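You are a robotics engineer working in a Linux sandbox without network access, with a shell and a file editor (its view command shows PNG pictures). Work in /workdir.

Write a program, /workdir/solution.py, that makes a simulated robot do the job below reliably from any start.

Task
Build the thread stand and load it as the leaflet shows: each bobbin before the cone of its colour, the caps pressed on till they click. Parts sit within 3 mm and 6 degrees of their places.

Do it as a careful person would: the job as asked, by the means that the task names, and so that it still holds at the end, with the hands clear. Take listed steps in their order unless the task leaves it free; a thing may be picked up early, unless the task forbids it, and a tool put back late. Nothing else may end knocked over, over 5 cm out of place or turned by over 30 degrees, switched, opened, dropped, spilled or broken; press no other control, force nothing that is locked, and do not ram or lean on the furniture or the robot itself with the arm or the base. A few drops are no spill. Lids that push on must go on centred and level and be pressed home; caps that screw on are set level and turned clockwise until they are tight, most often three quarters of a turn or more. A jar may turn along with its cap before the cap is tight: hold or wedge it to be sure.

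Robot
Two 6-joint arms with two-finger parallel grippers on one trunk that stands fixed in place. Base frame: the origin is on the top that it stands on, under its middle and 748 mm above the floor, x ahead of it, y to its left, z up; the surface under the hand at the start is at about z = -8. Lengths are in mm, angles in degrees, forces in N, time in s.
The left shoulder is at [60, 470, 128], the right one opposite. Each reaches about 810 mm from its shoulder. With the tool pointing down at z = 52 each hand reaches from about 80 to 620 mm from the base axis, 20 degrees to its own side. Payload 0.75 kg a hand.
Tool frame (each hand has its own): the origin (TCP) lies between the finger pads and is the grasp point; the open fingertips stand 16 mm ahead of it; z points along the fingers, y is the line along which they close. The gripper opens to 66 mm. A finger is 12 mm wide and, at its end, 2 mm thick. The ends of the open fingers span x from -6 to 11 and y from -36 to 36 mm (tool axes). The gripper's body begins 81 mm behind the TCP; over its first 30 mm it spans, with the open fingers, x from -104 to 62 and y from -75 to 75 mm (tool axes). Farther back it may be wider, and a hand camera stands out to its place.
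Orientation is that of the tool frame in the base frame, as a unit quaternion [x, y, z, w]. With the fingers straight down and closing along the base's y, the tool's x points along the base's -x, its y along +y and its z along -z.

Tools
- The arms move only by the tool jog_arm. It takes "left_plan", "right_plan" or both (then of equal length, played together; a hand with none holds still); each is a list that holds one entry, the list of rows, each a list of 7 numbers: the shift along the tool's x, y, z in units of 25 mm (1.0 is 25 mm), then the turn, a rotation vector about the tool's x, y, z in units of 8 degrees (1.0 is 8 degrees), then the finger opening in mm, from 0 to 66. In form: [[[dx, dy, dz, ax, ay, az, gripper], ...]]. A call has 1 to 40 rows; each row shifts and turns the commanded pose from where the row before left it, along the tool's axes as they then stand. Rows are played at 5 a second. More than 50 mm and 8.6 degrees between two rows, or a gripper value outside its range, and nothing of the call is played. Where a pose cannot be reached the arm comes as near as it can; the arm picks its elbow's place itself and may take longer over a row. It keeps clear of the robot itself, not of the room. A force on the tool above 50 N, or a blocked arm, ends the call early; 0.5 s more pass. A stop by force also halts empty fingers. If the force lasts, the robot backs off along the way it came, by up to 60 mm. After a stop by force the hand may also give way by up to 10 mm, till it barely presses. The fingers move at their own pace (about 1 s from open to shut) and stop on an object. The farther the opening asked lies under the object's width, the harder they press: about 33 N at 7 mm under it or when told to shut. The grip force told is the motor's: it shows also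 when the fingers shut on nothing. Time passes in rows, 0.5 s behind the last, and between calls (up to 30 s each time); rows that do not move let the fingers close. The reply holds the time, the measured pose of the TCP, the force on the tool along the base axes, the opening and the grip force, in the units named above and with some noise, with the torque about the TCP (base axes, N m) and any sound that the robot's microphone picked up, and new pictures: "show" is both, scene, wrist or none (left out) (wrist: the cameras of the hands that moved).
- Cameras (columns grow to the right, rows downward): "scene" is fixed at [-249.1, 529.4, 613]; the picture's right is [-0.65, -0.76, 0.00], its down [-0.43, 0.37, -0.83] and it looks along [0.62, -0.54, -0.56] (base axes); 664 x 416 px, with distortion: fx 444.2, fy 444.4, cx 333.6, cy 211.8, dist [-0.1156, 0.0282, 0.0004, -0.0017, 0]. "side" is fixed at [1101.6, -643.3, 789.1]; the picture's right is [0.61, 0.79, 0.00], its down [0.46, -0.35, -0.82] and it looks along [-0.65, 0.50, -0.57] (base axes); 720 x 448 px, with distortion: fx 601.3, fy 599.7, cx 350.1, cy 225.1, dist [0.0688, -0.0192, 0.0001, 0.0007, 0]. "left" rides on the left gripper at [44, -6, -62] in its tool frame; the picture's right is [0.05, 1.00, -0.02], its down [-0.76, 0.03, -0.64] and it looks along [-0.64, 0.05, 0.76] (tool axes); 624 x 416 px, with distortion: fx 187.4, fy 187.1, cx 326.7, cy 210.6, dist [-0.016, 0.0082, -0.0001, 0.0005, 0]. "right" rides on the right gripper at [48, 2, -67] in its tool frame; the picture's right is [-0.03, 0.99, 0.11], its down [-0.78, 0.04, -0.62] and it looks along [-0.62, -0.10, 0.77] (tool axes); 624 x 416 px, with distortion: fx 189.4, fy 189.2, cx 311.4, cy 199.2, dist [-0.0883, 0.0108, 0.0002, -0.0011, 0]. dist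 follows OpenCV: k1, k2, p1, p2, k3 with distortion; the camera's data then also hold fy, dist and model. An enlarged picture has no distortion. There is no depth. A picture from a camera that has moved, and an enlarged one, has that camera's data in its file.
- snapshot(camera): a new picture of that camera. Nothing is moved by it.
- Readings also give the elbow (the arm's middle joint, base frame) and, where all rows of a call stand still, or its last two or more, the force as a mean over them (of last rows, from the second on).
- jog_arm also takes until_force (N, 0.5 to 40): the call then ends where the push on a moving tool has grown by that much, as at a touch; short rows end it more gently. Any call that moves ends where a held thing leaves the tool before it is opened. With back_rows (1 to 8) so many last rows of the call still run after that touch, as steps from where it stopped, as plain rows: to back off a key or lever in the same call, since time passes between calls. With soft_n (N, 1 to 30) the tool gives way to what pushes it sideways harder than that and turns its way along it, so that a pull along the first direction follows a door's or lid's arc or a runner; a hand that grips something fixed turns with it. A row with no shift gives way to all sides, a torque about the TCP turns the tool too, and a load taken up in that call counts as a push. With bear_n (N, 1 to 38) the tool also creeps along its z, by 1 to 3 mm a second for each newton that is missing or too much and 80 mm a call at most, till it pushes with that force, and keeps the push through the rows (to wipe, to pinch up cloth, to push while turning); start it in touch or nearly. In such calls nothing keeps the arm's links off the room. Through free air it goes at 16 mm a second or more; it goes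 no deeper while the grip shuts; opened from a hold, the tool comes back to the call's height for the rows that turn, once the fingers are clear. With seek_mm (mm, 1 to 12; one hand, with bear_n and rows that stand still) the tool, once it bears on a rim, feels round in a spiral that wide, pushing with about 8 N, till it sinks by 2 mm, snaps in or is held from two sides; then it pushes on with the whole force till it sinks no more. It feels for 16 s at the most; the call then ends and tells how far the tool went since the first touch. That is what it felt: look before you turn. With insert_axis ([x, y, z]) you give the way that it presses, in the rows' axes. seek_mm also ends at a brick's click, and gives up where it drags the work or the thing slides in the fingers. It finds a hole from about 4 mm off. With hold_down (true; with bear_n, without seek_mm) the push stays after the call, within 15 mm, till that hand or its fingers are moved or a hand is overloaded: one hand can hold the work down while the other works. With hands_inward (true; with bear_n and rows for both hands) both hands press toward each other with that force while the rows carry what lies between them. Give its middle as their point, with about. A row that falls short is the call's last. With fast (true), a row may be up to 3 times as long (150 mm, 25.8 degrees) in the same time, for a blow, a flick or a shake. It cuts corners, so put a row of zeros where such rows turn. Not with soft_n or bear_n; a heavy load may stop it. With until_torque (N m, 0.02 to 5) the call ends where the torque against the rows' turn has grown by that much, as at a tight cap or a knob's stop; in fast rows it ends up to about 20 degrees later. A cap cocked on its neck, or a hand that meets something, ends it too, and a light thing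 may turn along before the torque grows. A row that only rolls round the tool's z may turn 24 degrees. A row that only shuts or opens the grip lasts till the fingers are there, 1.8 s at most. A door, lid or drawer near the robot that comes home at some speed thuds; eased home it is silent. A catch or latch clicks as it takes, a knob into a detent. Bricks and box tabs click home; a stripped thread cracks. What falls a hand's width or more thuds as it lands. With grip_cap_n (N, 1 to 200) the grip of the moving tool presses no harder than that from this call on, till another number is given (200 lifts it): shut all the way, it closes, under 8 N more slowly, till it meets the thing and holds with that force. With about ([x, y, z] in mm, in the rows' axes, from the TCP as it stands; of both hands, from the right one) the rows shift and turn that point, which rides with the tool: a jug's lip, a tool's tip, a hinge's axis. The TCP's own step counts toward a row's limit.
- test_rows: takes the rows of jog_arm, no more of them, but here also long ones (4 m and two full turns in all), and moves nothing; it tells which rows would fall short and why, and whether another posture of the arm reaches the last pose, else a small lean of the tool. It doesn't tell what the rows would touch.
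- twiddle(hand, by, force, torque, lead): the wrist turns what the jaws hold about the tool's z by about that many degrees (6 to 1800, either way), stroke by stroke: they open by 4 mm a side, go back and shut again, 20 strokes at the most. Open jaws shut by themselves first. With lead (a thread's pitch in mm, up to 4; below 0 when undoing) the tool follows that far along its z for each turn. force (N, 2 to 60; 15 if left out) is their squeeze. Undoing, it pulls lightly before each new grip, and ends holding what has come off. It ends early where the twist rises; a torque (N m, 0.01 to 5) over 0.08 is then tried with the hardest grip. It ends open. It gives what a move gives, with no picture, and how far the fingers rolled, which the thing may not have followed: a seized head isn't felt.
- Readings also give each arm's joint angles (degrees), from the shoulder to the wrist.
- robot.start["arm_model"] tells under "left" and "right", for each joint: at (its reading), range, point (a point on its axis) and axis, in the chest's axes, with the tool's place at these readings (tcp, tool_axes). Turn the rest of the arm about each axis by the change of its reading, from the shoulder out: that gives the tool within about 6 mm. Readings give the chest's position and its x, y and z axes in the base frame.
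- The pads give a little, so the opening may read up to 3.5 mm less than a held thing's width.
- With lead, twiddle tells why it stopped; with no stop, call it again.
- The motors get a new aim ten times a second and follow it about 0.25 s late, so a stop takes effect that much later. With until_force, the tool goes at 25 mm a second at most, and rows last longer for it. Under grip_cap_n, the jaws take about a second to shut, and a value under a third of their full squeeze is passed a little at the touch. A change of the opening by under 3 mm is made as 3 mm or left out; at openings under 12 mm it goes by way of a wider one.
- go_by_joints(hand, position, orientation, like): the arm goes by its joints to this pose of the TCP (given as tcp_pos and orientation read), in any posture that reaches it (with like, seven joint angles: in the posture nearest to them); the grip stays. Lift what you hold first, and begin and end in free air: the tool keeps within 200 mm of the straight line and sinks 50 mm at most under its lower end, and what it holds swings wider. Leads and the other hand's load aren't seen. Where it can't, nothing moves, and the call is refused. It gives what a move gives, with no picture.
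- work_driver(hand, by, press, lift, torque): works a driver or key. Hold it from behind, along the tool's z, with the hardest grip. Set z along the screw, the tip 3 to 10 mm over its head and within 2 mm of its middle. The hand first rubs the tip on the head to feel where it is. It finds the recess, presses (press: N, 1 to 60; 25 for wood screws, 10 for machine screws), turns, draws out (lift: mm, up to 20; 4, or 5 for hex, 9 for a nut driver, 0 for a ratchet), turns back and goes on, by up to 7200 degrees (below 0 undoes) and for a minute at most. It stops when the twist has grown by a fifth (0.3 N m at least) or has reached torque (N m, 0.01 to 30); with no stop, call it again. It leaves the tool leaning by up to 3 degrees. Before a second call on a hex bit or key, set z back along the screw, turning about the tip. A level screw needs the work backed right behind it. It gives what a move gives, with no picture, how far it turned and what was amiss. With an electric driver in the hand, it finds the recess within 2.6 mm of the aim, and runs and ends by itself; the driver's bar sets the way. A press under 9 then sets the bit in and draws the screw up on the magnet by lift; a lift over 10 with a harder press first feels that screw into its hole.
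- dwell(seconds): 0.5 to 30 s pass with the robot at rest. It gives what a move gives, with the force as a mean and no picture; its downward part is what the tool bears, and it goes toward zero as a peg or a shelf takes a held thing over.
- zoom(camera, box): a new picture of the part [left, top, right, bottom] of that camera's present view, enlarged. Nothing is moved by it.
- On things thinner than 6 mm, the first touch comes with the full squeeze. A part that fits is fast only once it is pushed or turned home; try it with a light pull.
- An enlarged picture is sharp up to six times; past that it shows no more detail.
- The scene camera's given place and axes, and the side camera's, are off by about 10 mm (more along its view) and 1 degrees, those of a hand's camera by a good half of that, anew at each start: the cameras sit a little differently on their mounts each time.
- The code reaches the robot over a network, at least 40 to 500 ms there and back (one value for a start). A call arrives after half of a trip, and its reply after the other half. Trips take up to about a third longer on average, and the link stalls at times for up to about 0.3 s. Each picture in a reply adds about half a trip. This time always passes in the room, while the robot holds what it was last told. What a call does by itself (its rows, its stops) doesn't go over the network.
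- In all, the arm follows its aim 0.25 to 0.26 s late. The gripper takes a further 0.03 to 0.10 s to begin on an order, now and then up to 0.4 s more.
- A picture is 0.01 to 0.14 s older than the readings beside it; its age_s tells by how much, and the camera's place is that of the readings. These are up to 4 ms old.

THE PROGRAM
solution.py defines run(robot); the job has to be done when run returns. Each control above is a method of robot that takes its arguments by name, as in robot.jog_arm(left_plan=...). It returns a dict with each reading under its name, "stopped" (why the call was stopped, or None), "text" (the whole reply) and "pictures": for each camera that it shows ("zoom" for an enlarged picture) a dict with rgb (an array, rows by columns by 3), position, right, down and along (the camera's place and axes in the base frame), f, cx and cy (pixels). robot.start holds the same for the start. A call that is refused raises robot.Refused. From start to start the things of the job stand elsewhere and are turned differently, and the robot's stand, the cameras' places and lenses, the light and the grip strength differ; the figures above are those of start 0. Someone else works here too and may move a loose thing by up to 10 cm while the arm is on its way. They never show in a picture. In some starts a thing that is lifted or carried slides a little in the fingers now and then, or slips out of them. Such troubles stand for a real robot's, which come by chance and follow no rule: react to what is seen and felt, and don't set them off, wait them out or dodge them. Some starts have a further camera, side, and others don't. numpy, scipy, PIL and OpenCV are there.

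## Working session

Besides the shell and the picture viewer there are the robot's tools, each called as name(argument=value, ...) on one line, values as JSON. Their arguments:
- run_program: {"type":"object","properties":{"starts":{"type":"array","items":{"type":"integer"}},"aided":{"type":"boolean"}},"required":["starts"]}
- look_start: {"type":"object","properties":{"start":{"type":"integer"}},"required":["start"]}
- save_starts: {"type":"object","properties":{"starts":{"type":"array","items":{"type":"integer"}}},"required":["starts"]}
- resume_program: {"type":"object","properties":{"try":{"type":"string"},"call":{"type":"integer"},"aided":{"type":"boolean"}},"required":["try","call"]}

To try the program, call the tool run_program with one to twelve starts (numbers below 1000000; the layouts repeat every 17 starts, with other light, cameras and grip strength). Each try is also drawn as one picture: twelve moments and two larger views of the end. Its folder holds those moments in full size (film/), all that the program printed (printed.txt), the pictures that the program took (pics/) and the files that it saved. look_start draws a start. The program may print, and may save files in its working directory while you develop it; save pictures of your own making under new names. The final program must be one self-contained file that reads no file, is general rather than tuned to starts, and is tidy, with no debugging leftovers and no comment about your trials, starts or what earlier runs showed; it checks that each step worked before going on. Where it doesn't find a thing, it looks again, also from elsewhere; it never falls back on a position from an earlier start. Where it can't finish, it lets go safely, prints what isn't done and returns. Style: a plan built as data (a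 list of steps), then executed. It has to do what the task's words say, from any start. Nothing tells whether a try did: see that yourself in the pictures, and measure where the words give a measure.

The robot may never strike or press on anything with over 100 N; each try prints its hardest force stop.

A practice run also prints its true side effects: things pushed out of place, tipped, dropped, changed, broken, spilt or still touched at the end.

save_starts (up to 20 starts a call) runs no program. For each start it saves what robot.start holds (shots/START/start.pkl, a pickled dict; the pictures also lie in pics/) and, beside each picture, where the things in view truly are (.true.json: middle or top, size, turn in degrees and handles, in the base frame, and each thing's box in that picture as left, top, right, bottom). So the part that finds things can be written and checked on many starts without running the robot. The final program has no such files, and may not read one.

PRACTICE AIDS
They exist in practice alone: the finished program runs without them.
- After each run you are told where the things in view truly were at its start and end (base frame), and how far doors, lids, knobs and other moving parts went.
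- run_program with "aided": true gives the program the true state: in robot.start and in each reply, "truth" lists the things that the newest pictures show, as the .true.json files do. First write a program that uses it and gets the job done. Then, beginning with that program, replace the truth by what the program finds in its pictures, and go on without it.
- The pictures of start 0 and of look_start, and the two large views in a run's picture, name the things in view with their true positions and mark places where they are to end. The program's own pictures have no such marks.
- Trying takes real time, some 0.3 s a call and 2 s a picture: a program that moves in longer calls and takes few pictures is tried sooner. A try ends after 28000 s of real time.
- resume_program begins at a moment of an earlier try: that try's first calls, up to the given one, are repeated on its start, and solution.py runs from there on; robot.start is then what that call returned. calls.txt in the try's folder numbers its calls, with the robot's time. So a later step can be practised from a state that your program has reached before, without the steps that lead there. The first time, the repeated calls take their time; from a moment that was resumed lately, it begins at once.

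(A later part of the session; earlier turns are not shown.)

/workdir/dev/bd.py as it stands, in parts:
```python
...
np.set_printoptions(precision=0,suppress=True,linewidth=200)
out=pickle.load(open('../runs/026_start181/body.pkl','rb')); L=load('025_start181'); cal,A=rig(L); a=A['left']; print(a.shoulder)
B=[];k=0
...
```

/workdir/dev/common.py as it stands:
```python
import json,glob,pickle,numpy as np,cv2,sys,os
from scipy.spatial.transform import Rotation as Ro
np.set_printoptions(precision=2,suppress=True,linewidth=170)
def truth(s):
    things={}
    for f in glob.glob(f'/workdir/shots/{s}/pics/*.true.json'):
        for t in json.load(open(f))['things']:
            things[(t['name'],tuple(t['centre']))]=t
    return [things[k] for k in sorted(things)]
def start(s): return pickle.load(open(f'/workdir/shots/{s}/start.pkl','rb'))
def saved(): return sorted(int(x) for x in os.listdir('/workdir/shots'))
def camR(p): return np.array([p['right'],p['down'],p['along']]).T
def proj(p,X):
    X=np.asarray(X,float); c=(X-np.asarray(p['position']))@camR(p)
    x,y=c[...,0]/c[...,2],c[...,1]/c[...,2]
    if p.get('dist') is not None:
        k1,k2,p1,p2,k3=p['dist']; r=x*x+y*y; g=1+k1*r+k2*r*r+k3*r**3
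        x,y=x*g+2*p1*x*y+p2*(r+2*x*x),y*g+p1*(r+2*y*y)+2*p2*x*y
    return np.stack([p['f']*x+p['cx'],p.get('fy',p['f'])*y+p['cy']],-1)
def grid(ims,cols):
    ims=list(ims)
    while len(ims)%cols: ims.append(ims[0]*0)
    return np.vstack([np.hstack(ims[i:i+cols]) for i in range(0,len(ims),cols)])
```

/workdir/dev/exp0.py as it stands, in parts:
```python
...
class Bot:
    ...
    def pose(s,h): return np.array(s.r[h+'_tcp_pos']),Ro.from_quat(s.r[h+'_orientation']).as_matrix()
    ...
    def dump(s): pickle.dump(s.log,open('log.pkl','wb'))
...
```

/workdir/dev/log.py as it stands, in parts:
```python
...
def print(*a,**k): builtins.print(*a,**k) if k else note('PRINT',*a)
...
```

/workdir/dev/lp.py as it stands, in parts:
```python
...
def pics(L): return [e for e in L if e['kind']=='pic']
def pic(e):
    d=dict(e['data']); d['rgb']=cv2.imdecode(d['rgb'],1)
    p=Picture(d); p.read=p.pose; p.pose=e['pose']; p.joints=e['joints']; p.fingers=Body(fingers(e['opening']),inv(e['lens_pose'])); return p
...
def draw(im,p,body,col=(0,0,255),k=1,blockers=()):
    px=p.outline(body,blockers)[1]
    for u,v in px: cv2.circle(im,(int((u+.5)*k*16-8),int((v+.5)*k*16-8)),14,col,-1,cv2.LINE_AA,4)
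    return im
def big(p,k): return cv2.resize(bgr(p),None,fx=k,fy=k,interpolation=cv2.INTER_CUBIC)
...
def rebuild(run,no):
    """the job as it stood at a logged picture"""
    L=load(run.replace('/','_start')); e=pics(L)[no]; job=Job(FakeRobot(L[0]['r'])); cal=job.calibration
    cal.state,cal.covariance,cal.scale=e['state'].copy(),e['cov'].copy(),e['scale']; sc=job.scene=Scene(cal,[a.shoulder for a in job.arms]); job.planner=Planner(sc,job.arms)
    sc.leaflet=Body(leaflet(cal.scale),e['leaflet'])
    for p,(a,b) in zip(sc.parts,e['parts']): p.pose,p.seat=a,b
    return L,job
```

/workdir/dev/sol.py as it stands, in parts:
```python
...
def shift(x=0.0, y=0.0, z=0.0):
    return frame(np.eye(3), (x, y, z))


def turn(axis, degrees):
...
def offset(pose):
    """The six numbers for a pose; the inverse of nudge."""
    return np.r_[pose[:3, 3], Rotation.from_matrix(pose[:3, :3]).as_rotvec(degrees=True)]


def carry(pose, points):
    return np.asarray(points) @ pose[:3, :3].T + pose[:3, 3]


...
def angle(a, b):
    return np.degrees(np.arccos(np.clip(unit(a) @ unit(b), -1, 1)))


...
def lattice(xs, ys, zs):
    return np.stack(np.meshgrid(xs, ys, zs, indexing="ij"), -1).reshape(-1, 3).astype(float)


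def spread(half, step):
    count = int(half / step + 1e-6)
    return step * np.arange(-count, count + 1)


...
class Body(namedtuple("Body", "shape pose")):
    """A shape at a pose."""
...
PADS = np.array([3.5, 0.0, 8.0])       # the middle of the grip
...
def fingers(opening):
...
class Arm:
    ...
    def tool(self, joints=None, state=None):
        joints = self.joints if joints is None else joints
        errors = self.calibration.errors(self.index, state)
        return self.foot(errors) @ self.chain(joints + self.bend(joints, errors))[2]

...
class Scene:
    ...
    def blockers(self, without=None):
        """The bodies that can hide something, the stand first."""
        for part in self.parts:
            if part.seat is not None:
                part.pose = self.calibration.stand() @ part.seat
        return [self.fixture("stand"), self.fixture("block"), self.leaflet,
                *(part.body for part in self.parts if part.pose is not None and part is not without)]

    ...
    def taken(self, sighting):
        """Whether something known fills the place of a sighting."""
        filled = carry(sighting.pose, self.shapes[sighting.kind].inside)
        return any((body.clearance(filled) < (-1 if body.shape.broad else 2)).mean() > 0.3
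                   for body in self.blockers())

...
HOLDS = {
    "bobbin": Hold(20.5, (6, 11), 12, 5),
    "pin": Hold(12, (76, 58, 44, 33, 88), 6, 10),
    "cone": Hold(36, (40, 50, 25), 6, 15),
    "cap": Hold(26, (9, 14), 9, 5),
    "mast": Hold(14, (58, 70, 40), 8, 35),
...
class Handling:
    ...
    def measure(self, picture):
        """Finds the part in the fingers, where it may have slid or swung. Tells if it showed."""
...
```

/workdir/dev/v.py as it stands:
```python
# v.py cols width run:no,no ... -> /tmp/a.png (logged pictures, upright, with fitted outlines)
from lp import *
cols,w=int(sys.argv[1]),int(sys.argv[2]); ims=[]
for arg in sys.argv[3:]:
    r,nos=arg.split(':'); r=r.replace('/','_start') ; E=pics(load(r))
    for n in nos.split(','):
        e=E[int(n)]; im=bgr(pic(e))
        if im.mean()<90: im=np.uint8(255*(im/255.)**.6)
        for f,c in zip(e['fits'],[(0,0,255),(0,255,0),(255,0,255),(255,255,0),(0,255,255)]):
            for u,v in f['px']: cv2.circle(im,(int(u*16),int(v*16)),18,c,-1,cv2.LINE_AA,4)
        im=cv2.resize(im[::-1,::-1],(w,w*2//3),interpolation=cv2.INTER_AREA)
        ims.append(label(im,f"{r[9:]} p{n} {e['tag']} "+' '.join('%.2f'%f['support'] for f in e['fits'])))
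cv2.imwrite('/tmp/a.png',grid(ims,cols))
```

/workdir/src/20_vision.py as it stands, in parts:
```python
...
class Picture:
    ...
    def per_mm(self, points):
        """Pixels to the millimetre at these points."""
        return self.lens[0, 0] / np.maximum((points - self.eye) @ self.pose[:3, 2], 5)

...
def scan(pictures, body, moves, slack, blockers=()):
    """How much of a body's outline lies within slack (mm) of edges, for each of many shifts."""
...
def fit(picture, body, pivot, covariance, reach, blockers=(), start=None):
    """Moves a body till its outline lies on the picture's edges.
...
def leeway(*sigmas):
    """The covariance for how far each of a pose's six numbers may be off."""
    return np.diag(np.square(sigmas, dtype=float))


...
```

View /workdir/runs/030_start200/film.png

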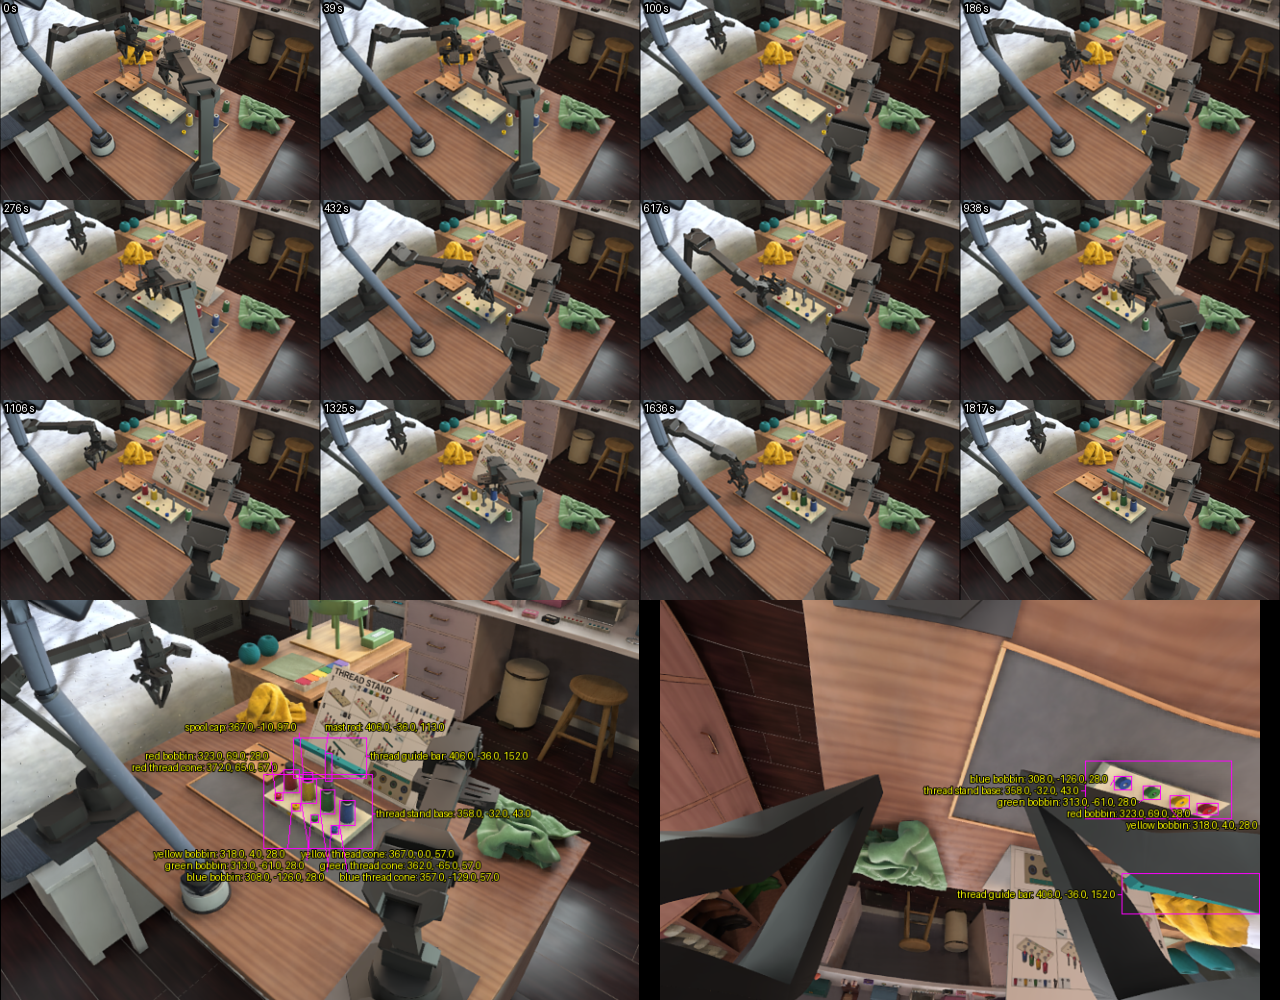

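```bash
cd /workdir && awk -F'[][ ]' '$2>=275 && $2<=600' runs/030_start200/o.txt | grep -v "  off \|push " | cut -c1-190 | head -120
```

```text
[275 p67]   load 0.87 91 [-0.8 -0.7 0.9 -0.4 -0.1 0.0]
[275 p67]   target 1.00 0 [0.0 0.2 0.4] stand True [-0.1 -0.4 -0.0]
[280 p67]     poise 4 3.74 [-0.3 -0.3] [-1.3 3.0 -0.3] 1.70
[284 p67]   peck [0.3 0.2 -1.6] 4.00 0.61
[285 p67]   wiggle [-0.4 0.4 -7.3] -1.20 1.34
[290 p68]   load 0.84 91 [0.3 -0.1 -0.5 0.2 -0.0 0.0]
[290 p68]   miss [-0.4 -0.1 -0.3] 1.57
[291 p68]    press 30 11.50 [-0.1 -0.7 -0.5]
[293 p68]   home [0.0 -0.5 -0.4] False
[297 p69]   sits grey pin None 0.90 [0.7 -0.5 -0.4 0.4 0.2 -0.0]
[300 p70] pick grey pin left 8.01 0.74 [-0.1 -0.5 -2.1] tilt 65.00 False
[303 p70]   at [0.7 0.5 -0.4]
[308 p72]   load 0.59 84 [-3.1 -0.4 -17.3 -0.1 -0.2 0.1]
[308 p72]   target 0.51 0 [-0.1 -0.4 0.4] stand True [-0.1 0.5 0.1]
[316 p72]     poise 7 2.48 [0.2 0.2] [0.0 1.5 0.4] 2.00
[320 p72]   peck [-0.4 0.6 -6.2] -1.00 3.10
[324 p73]   load 0.66 33 [1.6 1.1 -5.1 0.6 2.0 -0.0]
[324 p73]   miss [-1.2 -0.1 -7.0] 4.26
[327 p73]    press 30 12.30 [-2.3 0.5 -10.9]
[329 p73]   home [-2.4 -0.7 -10.4] False
[333 p74]   sits grey pin None 0.15 [-0.2 -0.2 -3.3 0.0 -0.0 0.0]
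[335 p75] find stand 1.00 [0.2 -0.5 -0.1 -0.1 -0.1 -0.3]
[337 p76]   sits grey pin -25 0.09 [-3.2 5.1 -2.9 0.3 -0.6 0.0]
[339 p77]   sits grey pin 25 0.09 [4.6 1.3 -3.1 0.1 0.0 -0.0]
[339 p77] TROUBLE grey pin it does not sit on its seat
[345 p80] search 3 ['grey pin']
[345 p80]   maybe pin 0.81
[345 p80] found grey pin 0.81 [1.0 -22.0 -0.3] 1.00
[345 p80] PRINT Trying again, the grey pin at station 1: it does not sit on its seat
[348 p81]    leaning 0.65 0.71 0.25
[348 p81] pick grey pin right 2.00 0.65 [5.7 -14.1 -5.1] tilt 25.00 True
[351 p81]   at [1.2 1.1 1.3]
[356 p83]   load 0.95 93 [3.4 -0.1 -5.3 0.0 -1.0 0.0]
[356 p83]   target 1.00 0 [-0.2 -0.1 0.1] stand True [-0.4 -1.7 0.2]
[364 p83]     poise 7 0.97 [-0.6 0.0] [0.3 0.0 1.7] 2.90
[367 p83]   peck [-0.4 -0.4 -5.9] -1.20 1.58
[373 p84]   load 0.98 95 [0.2 0.4 -0.1 0.1 0.3 0.0]
[373 p84]   miss [-0.1 0.5 0.7] 2.38
[374 p84]    press 30 14.50 [-0.1 0.6 0.6]
[376 p84]   home [1.4 2.9 1.2] False
[380 p85]   sits grey pin None 0.93 [0.0 0.5 0.7 -0.0 -0.0 -0.0]
[382 p86] pick red cone right 0.36 0.91 [-0.0 0.4 0.4] tilt 25.00 True
[385 p86]   at [-0.5 0.1 0.1]
[390 p88]   load 0.88 160 [-1.8 0.3 0.3 0.3 1.0 -0.0]
[390 p88]   target 0.99 0 [0.2 0.3 0.4] stand True [-0.2 0.0 -0.0]
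[394 p88]     poise 3 -1.51 [0.0 0.8] [-4.1 -6.0 -1.9] 2.30
[397 p88]   peck [-0.6 -0.1 -6.3] -1.90 1.53
[409 p89]   load 0.92 137 [-0.4 -0.1 0.2 -0.0 1.2 0.0]
[409 p89]   miss [0.3 1.0 -0.4] 1.43
[409 p89]    press 10 4.10 [0.3 1.0 -0.4]
[411 p89]   home [0.3 1.1 -0.3] False
[413 p90]   free [-2.0 0.0 -2.0] 0.54
[416 p91]   sits red cone None 0.91 [0.8 2.6 0.1 -0.3 0.3 0.0]
[418 p92] pick yellow cone right 0.00 0.93 [0.8 -0.3 0.6] tilt 15.00 True
[421 p92]   at [-0.1 0.3 -0.9]
[426 p94]   load 0.91 155 [-0.1 -0.1 -0.1 -0.3 0.1 -0.0]
[426 p94]   target 0.96 0 [0.3 0.5 0.5] stand True [0.3 -0.2 -0.1]
[432 p94]     poise 5 2.62 [-0.5 0.1] [-1.8 -2.8 -0.5] 2.40
[435 p94]   peck [0.4 0.4 -5.6] -4.00 1.43
[448 p95]   load 0.91 130 [-0.4 -0.0 -0.1 0.2 1.1 0.0]
[448 p95]   miss [0.4 0.7 -0.5] 1.48
[448 p95]    press 10 3.50 [0.4 0.7 -0.5]
[450 p95]   home [0.5 0.6 -0.5] False
[452 p96]   free [1.0 0.0 -1.0] 0.52
[455 p97]   sits yellow cone None 0.88 [0.5 1.4 0.0 -1.0 0.5 0.0]
[457 p98] pick green cone right 0.00 0.93 [-0.1 0.1 0.4] tilt 15.00 True
[460 p98]   at [1.9 0.1 1.2]
[465 p100]   load 0.89 155 [1.4 0.3 2.6 0.1 -0.2 -0.0]
[465 p100]   target 0.11 0 [-0.9 0.3 0.1] stand True [0.1 0.9 0.1]
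[467 p101] find stand 1.00 [0.4 0.1 -0.0 0.1 0.0 -0.0]
[470 p103]   load 0.93 155 [-0.3 -0.1 -0.1 0.1 0.7 -0.0]
[470 p103]   target 0.03 0 [-0.0 -0.7 -0.2] stand True [-0.1 -0.2 0.0]
[472 p104] find stand 1.00 [0.0 0.4 -0.0 0.1 0.1 -0.0]
[475 p106]   load 0.89 157 [-0.1 -0.2 0.2 -0.0 0.5 -0.0]
[475 p106]   target 0.10 0 [-0.2 -0.2 -0.1] stand True [-0.3 -0.1 0.0]
[477 p107] find stand 1.00 [0.1 -0.3 -0.0 -0.0 0.0 -0.0]
[480 p109]   load 0.91 157 [-0.6 0.2 -0.7 0.2 0.0 0.0]
[480 p109]   target 0.13 0 [-0.5 0.6 0.2] stand True [-0.1 -0.1 0.0]
[482 p110] find stand 1.00 [0.5 0.4 -0.0 0.0 0.0 0.0]
[485 p112]   load 0.93 155 [0.7 0.1 0.6 -0.2 -0.5 0.0]
[485 p112]   target 0.10 0 [0.0 -0.1 -0.1] stand True [-0.6 -0.1 0.0]
[487 p113] find stand 1.00 [0.4 -0.1 -0.0 0.0 0.0 -0.0]
[490 p115]   load 0.94 155 [-0.1 -0.3 -0.1 0.0 -0.1 -0.0]
[490 p115]   target 0.11 0 [0.2 -2.3 -0.5] stand True [0.0 -0.3 0.0]
[492 p116] find stand 1.00 [0.0 0.4 -0.0 0.1 0.1 -0.0]
[495 p118]   load 0.91 157 [0.0 0.2 -0.1 0.1 0.5 0.0]
[495 p118]   target 0.09 0 [-0.3 -0.2 -0.1] stand True [-0.5 0.1 0.0]
[497 p119] find stand 1.00 [0.4 0.0 -0.0 0.0 0.0 -0.0]
[500 p121]   load 0.91 155 [0.5 -0.2 -0.0 -0.1 -0.4 -0.0]
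[500 p121]   target 0.05 0 [0.3 -1.1 -0.1] stand True [-0.1 -0.2 0.0]
[502 p122] find stand 1.00 [0.2 0.1 -0.0 0.1 0.1 -0.0]
[502 p122] TROUBLE green cone it does not go onto its seat
[504 p123]   load 0.90 157 [-0.5 0.3 0.4 0.0 0.5 0.0]
[513 p124]   free [-1.0 -0.5 0.0] 0.60
[521 p127] search 3 ['green cone']
[521 p127]   maybe cone 0.93
[521 p127] found green cone 0.93 [-37.4 -205.3 -20.5] 1.00
[521 p127] PRINT Trying again, the green cone at station 3: it does not go onto its seat
[523 p128] pick green cone right 0.01 0.93 [0.9 0.7 0.6] tilt 15.00 True
[526 p128]   at [0.5 -0.8 -0.1]
[531 p130]   load 0.92 155 [-0.6 0.2 1.3 -0.1 1.3 -0.0]
[531 p130]   target 0.11 0 [0.2 0.7 0.5] stand True [-0.6 -0.2 0.0]
[533 p131] find stand 1.00 [0.4 0.2 -0.0 0.0 0.0 -0.0]
[536 p133]   load 0.91 155 [0.4 -0.1 -0.2 0.0 -0.3 0.0]
[536 p133]   target 0.06 0 [3.7 -0.9 0.3] stand True [-0.1 -0.3 0.0]
[538 p134] find stand 1.00 [-0.1 0.2 -0.0 0.0 0.0 0.0]
[541 p136]   load 0.89 155 [-0.2 0.2 0.2 0.1 0.1 -0.0]
[541 p136]   target 0.07 0 [0.3 0.0 0.1] stand True [-0.3 -0.0 0.0]
[543 p137] find stand 1.00 [0.4 0.0 -0.0 -0.0 0.0 -0.0]
[546 p139]   load 0.92 155 [0.2 -0.1 -0.3 -0.1 0.0 0.0]
[546 p139]   target 0.04 0 [-0.1 0.1 -0.1] stand True [-0.1 -0.2 0.0]
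[548 p140] find stand 1.00 [0.2 0.2 -0.0 0.0 0.0 -0.0]
[551 p142]   load 0.91 155 [-0.3 -0.3 0.1 0.0 0.1 0.0]
[551 p142]   target 0.11 0 [-0.7 -0.1 -0.1] stand True [-0.5 -0.0 0.0]
[553 p143] find stand 1.00 [0.4 0.1 -0.0 0.1 0.1 -0.0]
[556 p145]   load 0.92 155 [0.2 0.4 -0.3 -0.0 -0.1 -0.0]
[556 p145]   target 0.10 0 [0.3 -2.2 -0.4] stand True [-0.2 -0.2 0.0]
[558 p146] find stand 1.00 [0.0 0.1 -0.0 0.0 0.0 -0.1]
[561 p148]   load 0.91 155 [0.2 -0.2 0.1 0.1 -0.4 0.0]
[561 p148]   target 0.10 0 [-0.3 -0.0 0.0] stand True [-0.2 -0.0 0.0]
```

```bash
cd /workdir/dev && python3 v.py 4 400 030/200:69,70,71,72,73,74,75,76,77,78,81,82
```

```text
(no output)
```

View /tmp/a.png

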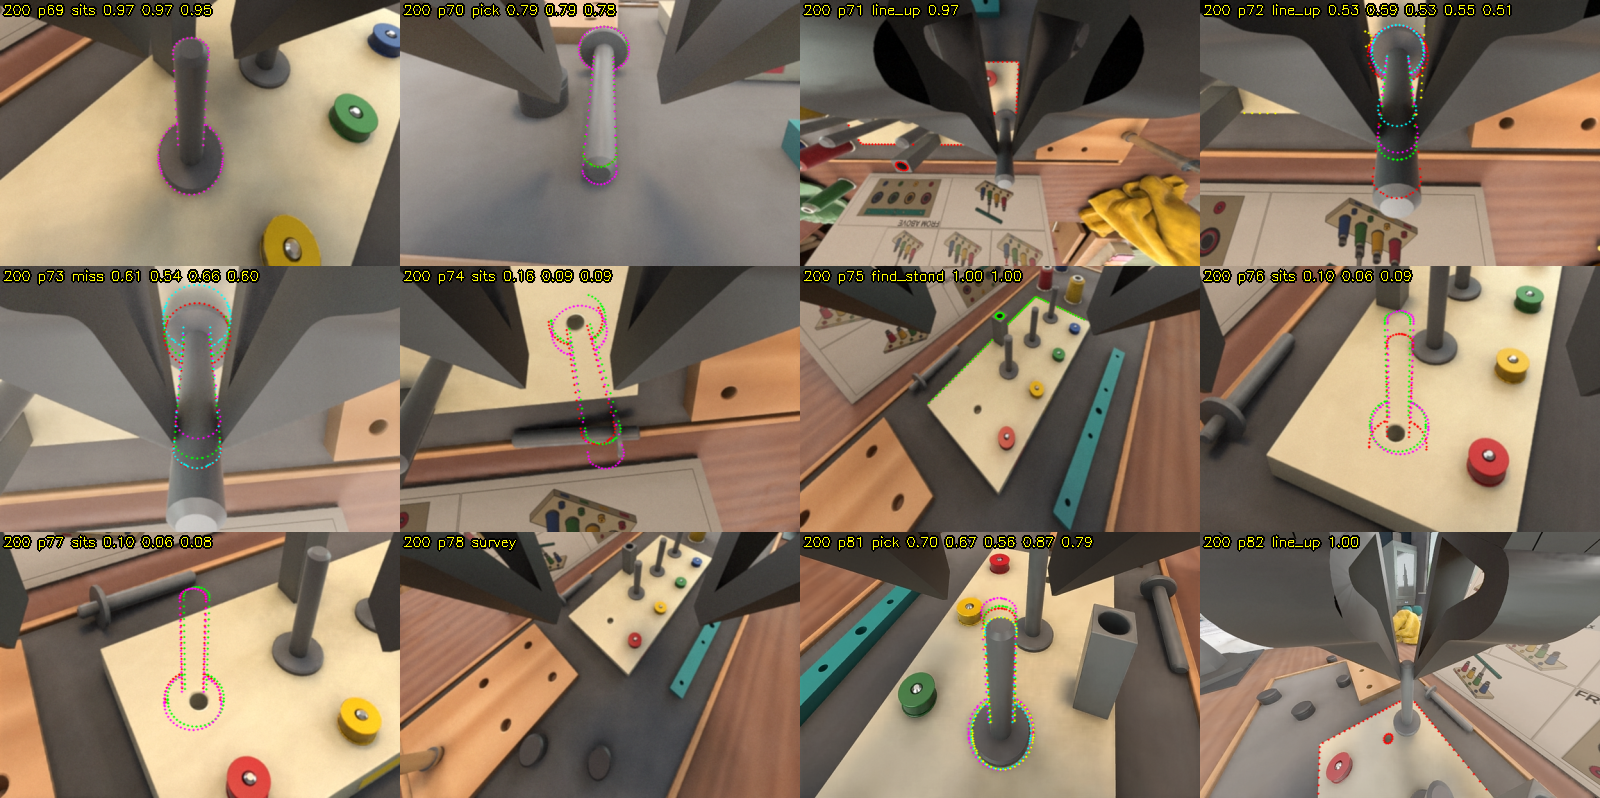

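```bash
cd /workdir/dev && cat > /tmp/q.py <<'E'
import sys; sys.path.insert(0,'/workdir/dev')
from lp import *
np.set_printoptions(precision=2,suppress=True)
L,job=rebuild('030/200',72); E=pics(L)
ims=[]
for n in (70,72):
    p=pic(E[n]); im=np.uint8(255*(big(p,1.5)/255.)**.6); ims.append(im)
    for f in E[n]['fits']: print(n,f['support'],offset(inv(E[n]['fits'][0]['start'])@f['pose']))
cv2.imwrite('/tmp/a.png',np.hstack(ims))
for m in L:
    if m['kind']=='move' and 298<=m['call']<=333: print(m['call'],m['tags'][-3:],m['opening'],m['force'],m['rows'])
E
python3 /tmp/q.py
```

```text
70 0.7869890758415311 [-3.82  1.12  4.36  1.62 -2.84  0.01]
70 0.7883298031466044 [-3.93  1.12  4.54  1.62 -2.86  0.19]
70 0.7814014463600321 [-6.94  1.12  7.66  1.67  1.92  0.27]
72 0.5282933713503531 [ 1.08 -0.46 -1.63 -0.16 -0.36  0.03]
72 0.5868148033084067 [ -3.11  -0.44 -17.3   -0.06  -0.17   0.09]
72 0.5272062213073407 [ -3.57  -0.31 -15.04   0.09   3.43   0.02]
72 0.5522493903321445 [ -6.23  -0.37 -20.98  -0.1    7.99  -0.02]
72 0.5149194635057246 [  4.71 118.36 -19.11   0.31   0.44 179.96]
299 ['travel', 'follow', 'drive'] 31.6 [ 0.1 -0.5  2.4] 43
301 ['glide', 'follow', 'drive'] 31.6 [-0.3 -0.4  2.3] 8
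302 ['close_in', 'steer', 'drive'] 31.6 [-0.2 -0.5  1.7] 8
303 ['close_in', 'steer', 'drive'] 31.6 [-0.5  0.2  1.3] 7
304 ['carry_out', 'pick', 'grip'] 9.9 [-0.2 -0.3  1.5] 3
305 ['glide', 'follow', 'drive'] 9.9 [ 0.6  0.1 -3.4] 9
306 ['travel', 'follow', 'drive'] 9.9 [ 0.1 -1.6  1.5] 39
309 ['glide', 'follow', 'drive'] 9.9 [-0.5 -0.7  0.6] 12
310 ['enter', 'poise', 'creep'] 9.9 [ 0.4 -0.5  1.8] 2
311 ['enter', 'poise', 'creep'] 9.9 [-0.9  1.6 -0.2] 2
312 ['enter', 'poise', 'creep'] 9.9 [-1.1  2.3  0.9] 2
313 ['enter', 'poise', 'creep'] 9.9 [-0.9  1.9  1.9] 2
314 ['enter', 'poise', 'creep'] 9.9 [-0.9  0.8  0.8] 2
315 ['enter', 'poise', 'creep'] 9.9 [0.  0.2 2. ] 2
316 ['enter', 'poise', 'creep'] 9.9 [0.  1.5 0.4] 2
317 ['enter', 'lower', 'creep'] 9.9 [-0.4  2.6  0.9] 2
318 ['enter', 'lower', 'creep'] 9.9 [0.4 2.5 1.1] 2
319 ['enter', 'lower', 'creep'] 9.9 [-0.9  0.7  1.6] 2
320 ['enter', 'lower', 'creep'] 9.9 [0.4 0.5 1. ] 2
321 ['enter', 'lower', 'creep'] 9.9 [-0.6  0.9  0.8] 2
322 ['enter', 'lower', 'creep'] 9.9 [-1.1 -0.1  2. ] 2
323 ['enter', 'lower', 'creep'] 9.9 [-0.8  1.4  1.3] 2
325 ['seat', 'press', 'creep'] 9.9 [ 0.7 -0.3  2.9] 2
326 ['seat', 'press', 'creep'] 9.9 [-0.3  1.1  9.4] 2
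327 ['seat', 'press', 'creep'] 9.9 [-0.3  0.1 14.3] 2
328 ['seat', 'press', 'drive'] 9.9 [-0.7  1.9  0.2] 7
329 ['seat', 'press', 'creep'] 9.9 [ 0.3 -0.4  0.9] 2
330 ['seat', 'let_go', 'grip'] 18.9 [-1.6  2.8  0.4] 3
331 ['seat', 'let_go', 'grip'] 22.9 [-0.3  2.1  0.5] 3
332 ['glide', 'follow', 'drive'] 22.9 [ 1.7 -4.3 -2. ] 8
```

View /tmp/a.png

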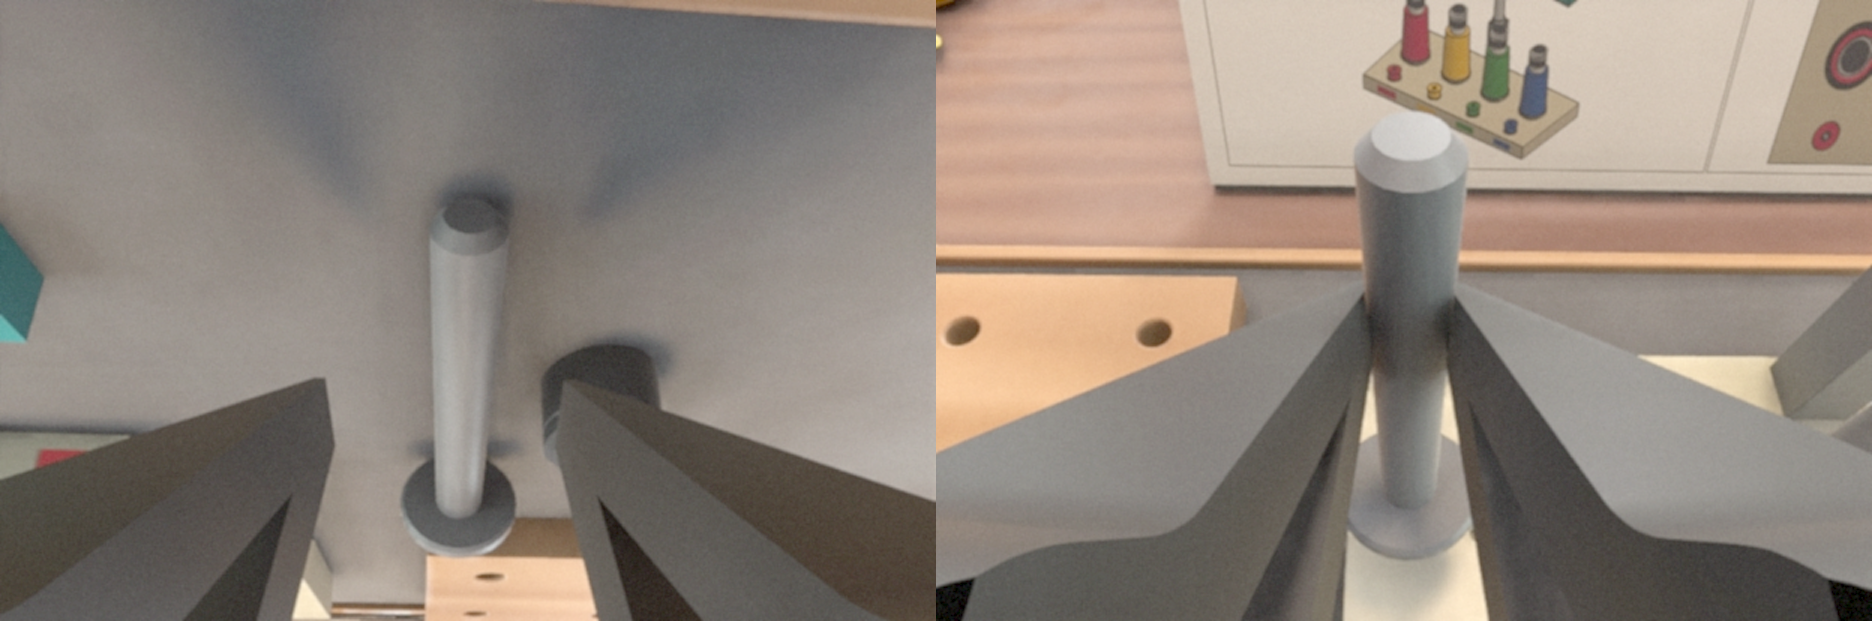

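```bash
cd /workdir/dev && cat > /tmp/q.py <<'E'
import sys; sys.path.insert(0,'/workdir/dev')
from lp import *
np.set_printoptions(precision=2,suppress=True,linewidth=200)
L,job=rebuild('030/200',72); E=pics(L); e=E[72]; p=pic(e); arm=job.arms[0]; arm.joints=e['joints']; arm.opening=e['opening']
shape=job.scene.shapes['pin']; pose=e['fits'][0]['start']; tool=arm.tool(); pads=tool@shift(*PADS); blockers=job.scene.blockers()
p.fingers=Body(fingers(arm.opening+4),p.fingers.pose)
print(p.per_mm(carry(pose,shape.middle)),p.grain,job.scene.scale,L[0]['r'].keys() and 0)
slides=lattice(spread(20,1),[0],spread(24,1)); found=[]
for swing in spread(30,200/shape.radius):
    sw=pads@turn('y',swing)@inv(pads)@pose; moves=slides@tool[:3,:3].T
    sc=scan([p],Body(shape,sw),moves,.8,blockers); s2=sc-0.002*(norm(slides,axis=1)+abs(swing))
    print(round(swing,1),round(s2.max(),2),slides[s2.argmax()],round(sc.max(),2),slides[sc.argmax()])
doubt = leeway(2, 0.5, 2, 0.3 + 20 / shape.radius, 3, 0.3 + 20 / shape.radius)
R=[]
for dx,dz,sw in lattice(spread(9,3),spread(12,3),spread(6,3)):
    st=pads@shift(dx,0,dz)@turn('y',sw)@inv(pads)@pose
    m=fit(p,Body(shape,st),pads,doubt,2.5,blockers); R.append((m.support,m.count,offset(inv(pads)@m.pose@inv(pose)@pads),m.pose))
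R.sort(key=lambda r:-r[0])
for r in R[:6]: print(r[:3])
im=np.uint8(255*(big(p,2)/255.)**.6); draw(im,p,Body(shape,R[0][3]),(0,255,0),2); draw(im,p,Body(shape,pose),(0,0,255),2); cv2.imwrite('/tmp/a.png',im)
E
python3 /tmp/q.py
```

```text
4.052757787982728 1.4866192 0.9303139994243422 0
-26.2 0.27 [-5.  0. 10.] 0.34 [-5.  0. 11.]
-21.9 0.28 [-4.  0.  3.] 0.36 [-2.  0. 23.]
-17.5 0.31 [0. 0. 5.] 0.39 [-9.  0. 24.]
-13.1 0.28 [10.  0.  4.] 0.33 [-13.   0.  24.]
-8.7 0.29 [5. 0. 5.] 0.34 [-11.   0.  17.]
-4.4 0.34 [1. 0. 3.] 0.37 [-17.   0.  17.]
0.0 0.36 [-15.   0.  11.] 0.4 [-15.   0.  11.]
4.4 0.35 [-18.   0.   8.] 0.4 [-20.   0.  10.]
8.7 0.35 [-20.   0.   4.] 0.41 [-20.   0.   4.]
13.1 0.31 [-20.   0.   0.] 0.38 [-20.   0.   0.]
17.5 0.26 [-13.   0. -12.] 0.33 [-13.   0. -12.]
21.9 0.28 [-16.   0. -15.] 0.37 [-16.   0. -15.]
26.2 0.26 [-19.   0. -18.] 0.36 [-19.   0. -18.]
(np.float64(0.688762382920325), 86, array([ 1.54, -0.32,  1.66,  0.12, -4.12,  0.09]))
(np.float64(0.6874618156432678), 88, array([ 1.51, -0.32,  1.83,  0.15, -4.22,  0.09]))
(np.float64(0.6871574313356675), 88, array([ 1.57, -0.32,  1.64,  0.12, -4.11,  0.1 ]))
(np.float64(0.6853914899573909), 88, array([ 1.51, -0.32,  1.89,  0.15, -4.27,  0.08]))
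(np.float64(0.6837540887646195), 87, array([ 1.55, -0.32,  1.59,  0.12, -4.06,  0.09]))
(np.float64(0.683224766834088), 85, array([ 1.61, -0.31,  1.42,  0.11, -3.98,  0.11]))
```

View /tmp/a.png

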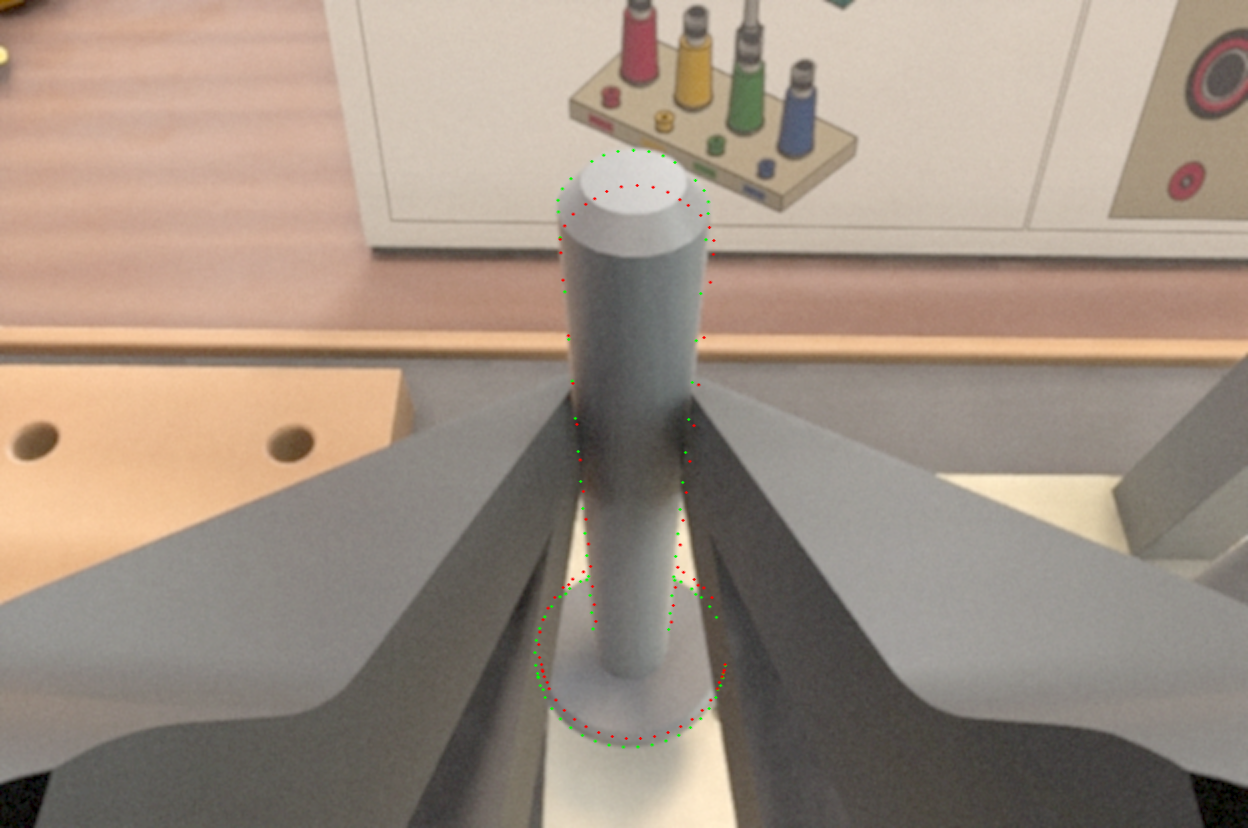

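```bash
cd /workdir/dev && grep -H "  load " ../runs/0{19,22,23,24,25,27,30}_*/o.txt | sed 's/..\/runs\///; s/\/o.txt:/ /; s/[][]//g' | awk '{d=sqrt($7^2+$8^2+$9^2); a=sqrt($10^2+$11^2+$12^2); if(d>5.5||a>4||$5<0.62) print}' | head -70; grep -h "  load " ../runs/0{19,22,23,24,25,27,30}_*/o.txt | wc -l
```

```text
022_start137 96 p34   load 0.85 103 0.8 0.3 -0.2 0.1 -4.0 0.2
022_start140 315 p67   load 0.92 150 4.5 0.0 -0.9 0.0 -4.2 0.0
022_start149 726 p120   load 0.73 98 3.4 0.1 0.2 0.4 -5.4 0.1
022_start150 85 p28   load 0.89 105 -0.9 0.3 -0.1 -0.7 4.0 0.1
022_start150 135 p39   load 0.91 126 -0.9 0.2 2.6 -0.0 -4.5 -0.1
022_start150 147 p40   load 0.83 123 -0.7 0.0 1.9 2.3 -3.9 0.3
023_start158 704 p119   load 0.75 99 3.5 0.1 -0.1 -0.1 -4.1 -0.0
024_start0 116 p30   load 0.96 79 2.9 -0.0 -2.0 0.1 -8.1 -0.1
024_start126 109 p31   load 0.95 80 3.0 0.1 -1.9 0.5 -7.6 -0.1
024_start165 699 p125   load 0.77 99 4.6 0.2 0.4 0.1 -6.0 -0.0
024_start168 711 p121   load 0.77 100 4.2 -0.9 0.2 -1.1 -6.1 -0.0
024_start174 669 p117   load 0.71 97 2.3 -0.1 0.4 0.0 -4.9 -0.0
024_start177 237 p54   load 0.88 101 5.4 -0.3 0.4 -0.2 -4.5 -0.0
024_start177 711 p123   load 0.68 94 2.9 0.7 2.6 0.5 -5.3 -0.0
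024_start183 678 p122   load 0.84 99 4.2 0.1 -0.4 -0.1 -4.1 -0.0
025_start177 80 p28   load 0.86 104 0.5 0.3 0.1 1.3 4.1 0.0
025_start181 761 p134   load 0.77 104 6.2 0.3 -3.5 0.9 1.2 0.0
025_start181 854 p148   load 0.95 106 -6.4 -0.3 -1.6 -3.7 -2.9 -1.3
025_start181 1286 p216   load 0.78 87 0.3 0.2 2.0 0.5 -4.3 0.0
025_start184 135 p38   load 0.86 110 -0.1 -0.5 -2.0 -2.0 8.4 0.5
025_start185 692 p120   load 0.69 93 3.0 -0.3 3.5 -0.5 -7.1 0.0
025_start186 598 p107   load 0.67 86 -3.6 0.4 2.5 0.4 7.1 -0.1
027_start181 712 p127   load 0.61 106 -1.1 0.2 -0.2 0.0 0.5 0.0
027_start187 657 p117   load 0.70 94 3.2 -0.2 0.0 -0.2 -5.0 -0.0
027_start188 162 p44   load 0.95 108 1.9 0.1 -1.3 0.7 -6.8 -0.0
027_start194 298 p65   load 0.82 64 -1.8 0.4 0.6 0.2 7.5 0.0
030_start195 144 p37   load 0.85 78 1.7 -0.2 2.1 -0.4 -17.7 -0.2
030_start195 161 p42   load 0.86 118 -0.2 -0.0 2.5 0.2 -5.8 0.0
030_start195 664 p121   load 0.60 106 -1.3 0.2 1.5 0.3 0.3 0.0
030_start198 155 p44   load 0.92 122 0.7 0.4 3.7 -0.1 -5.8 -0.1
030_start198 671 p120   load 0.81 122 5.8 0.5 -1.0 0.4 -3.2 0.0
030_start200 102 p35   load 0.97 110 4.4 0.1 -1.2 -0.1 -9.0 0.1
030_start200 105 p37   load 0.91 106 -3.1 0.1 3.3 -0.1 9.0 0.1
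030_start200 124 p40   load 0.95 76 3.4 0.4 -3.4 0.1 -9.4 0.2
030_start200 308 p72   load 0.59 84 -3.1 -0.4 -17.3 -0.1 -0.2 0.1
030_start200 356 p83   load 0.95 93 3.4 -0.1 -5.3 0.0 -1.0 0.0
2073
```

```bash
cd /workdir && cat dev/rp.py
```

```text
# rp.py glob : re-judge logged picks / sits, re-plan
from lp import *
import lp,re
from collections import defaultdict
np.set_printoptions(precision=1,suppress=True,linewidth=170)
num=lambda s:[float(x) for x in re.findall(r'-?\d+\.?\d*',s)]
ld=lp.load; plan=build_plan(COLOURS); D=defaultdict(list)
for d in sorted(glob.glob('/workdir/runs/'+sys.argv[1]+'*')):
    run=d.split('/')[-1]; L=ld(run); E=pics(L); lp.load=lambda r:L
    for l in open(d+'/o.txt'):
        m=re.match(r'\[(\d+) p(-?\d+)\] +(\S+) ?(.*)',l); c,p,k,r=m.groups(); no=int(p)
        if k not in('pick','sits'): continue
        kind=r.split()[1]; e=E[no]; _,job=rebuild(run,no); sc=job.scene; sc.blockers(); P=pic(e)
        if not e['fits']: continue
        part=min((q for q in sc.parts if q.kind==kind and q.pose is not None),key=lambda q:norm((q.pose-e['fits'][0]['start'])[:3,3]))
        v=num(r)
        if k=='pick':
            s=sc.examine(kind,part.pose,P,14,part); old,oo=v[1],np.array(v[2:5])
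            done=[q.seat for q in sc.parts if q.seat is not None and q.kind==kind]
            step=next(t for t in plan if t[:2]==(kind,part.colour) and not any(np.allclose(x,sc.scaled(*t.seat)) for x in done))
            if min(norm((part.pose[:3,3]-a.shoulder)[:2]) for a in job.arms)<250 or kind=='bar' or v[-1]>45:
                try: q,tr,rest=job.choose(step); cost=tr.cost
                except Trouble: cost=99
                if abs(cost-v[0])>.15: print(run,no,kind,'cost',v[0],round(cost,2),q is part,rest is not None,part.pose[:3,3])
        else: s=sc.judge(kind,part.pose,[P],5,part); old,oo=v[-7],np.array(v[-6:-3])
        nn=offset(inv(part.pose)@s.pose)[:3]; D[k,kind].append((old,s.support))
        if norm(nn-oo)>1.2 and max(old,s.support)>.3: print(run,no,k,kind,old,round(s.support,2),oo,nn)
for k,v in sorted(D.items()): v=np.array(v); print(k,np.median(v,0)*100,np.sort(v,axis=0)[:3].T.ravel()*100)
```

```bash
cd /workdir/dev && cat > mk.py <<'E'
# dataset of in-hand measurements
from lp import *
import lp
ld=lp.load; D=[]; rng=np.random.default_rng(0)
for d in sorted(glob.glob('/workdir/runs/02[23457]_*')+glob.glob('/workdir/runs/030_*')):
    run=d.split('/')[-1]; L=ld(run); E=pics(L); lp.load=lambda r:L
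    for e in E:
        F=e['fits']
        if e['tag'] not in('line_up','miss','put_down') or len(F)<4 or F[0]['name'] not in HOLDS: continue
        kind=F[0]['name']; tool=e['pose']@inv(e['lens_pose']); tilt=180-angle(tool[:3,2],F[0]['start'][:3,2])
        best=max(F[:4],key=lambda f:f['support']+.03*(f is F[0])); off=offset(inv(F[0]['start'])@best['pose'])
        odd=norm(off[:3])>5.5 or norm(off[3:])>6 or best['support']<.7
        if not(odd or kind=='pin' and tilt>50 or rng.random()<{'mast':.4,'bar':.2}.get(kind,.06)): continue
        _,job=rebuild(run,e['no']); sc=job.scene; names={id(v):k for k,v in sc.shapes.items()}
        D.append(dict(id=run[1:3]+'/'+run[9:]+':%d'%e['no'],e={k:v for k,v in e.items() if k not in('truth','cov','fits')},kind=kind,tilt=tilt,start=F[0]['start'],best=best['pose'],support=best['support'],tool=tool,blockers=[(names[id(b.shape)],b.pose) for b in sc.blockers() if id(b.shape) in names]))
pickle.dump(D,open('meas.pkl','wb')); print(len(D))
E
time python3 mk.py; ls -la meas.pkl
```

```text
267
-rw-r--r-- 1 agent agent 95631726 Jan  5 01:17 meas.pkl
real	0m13.738s
user	0m9.077s
sys	0m3.078s
```

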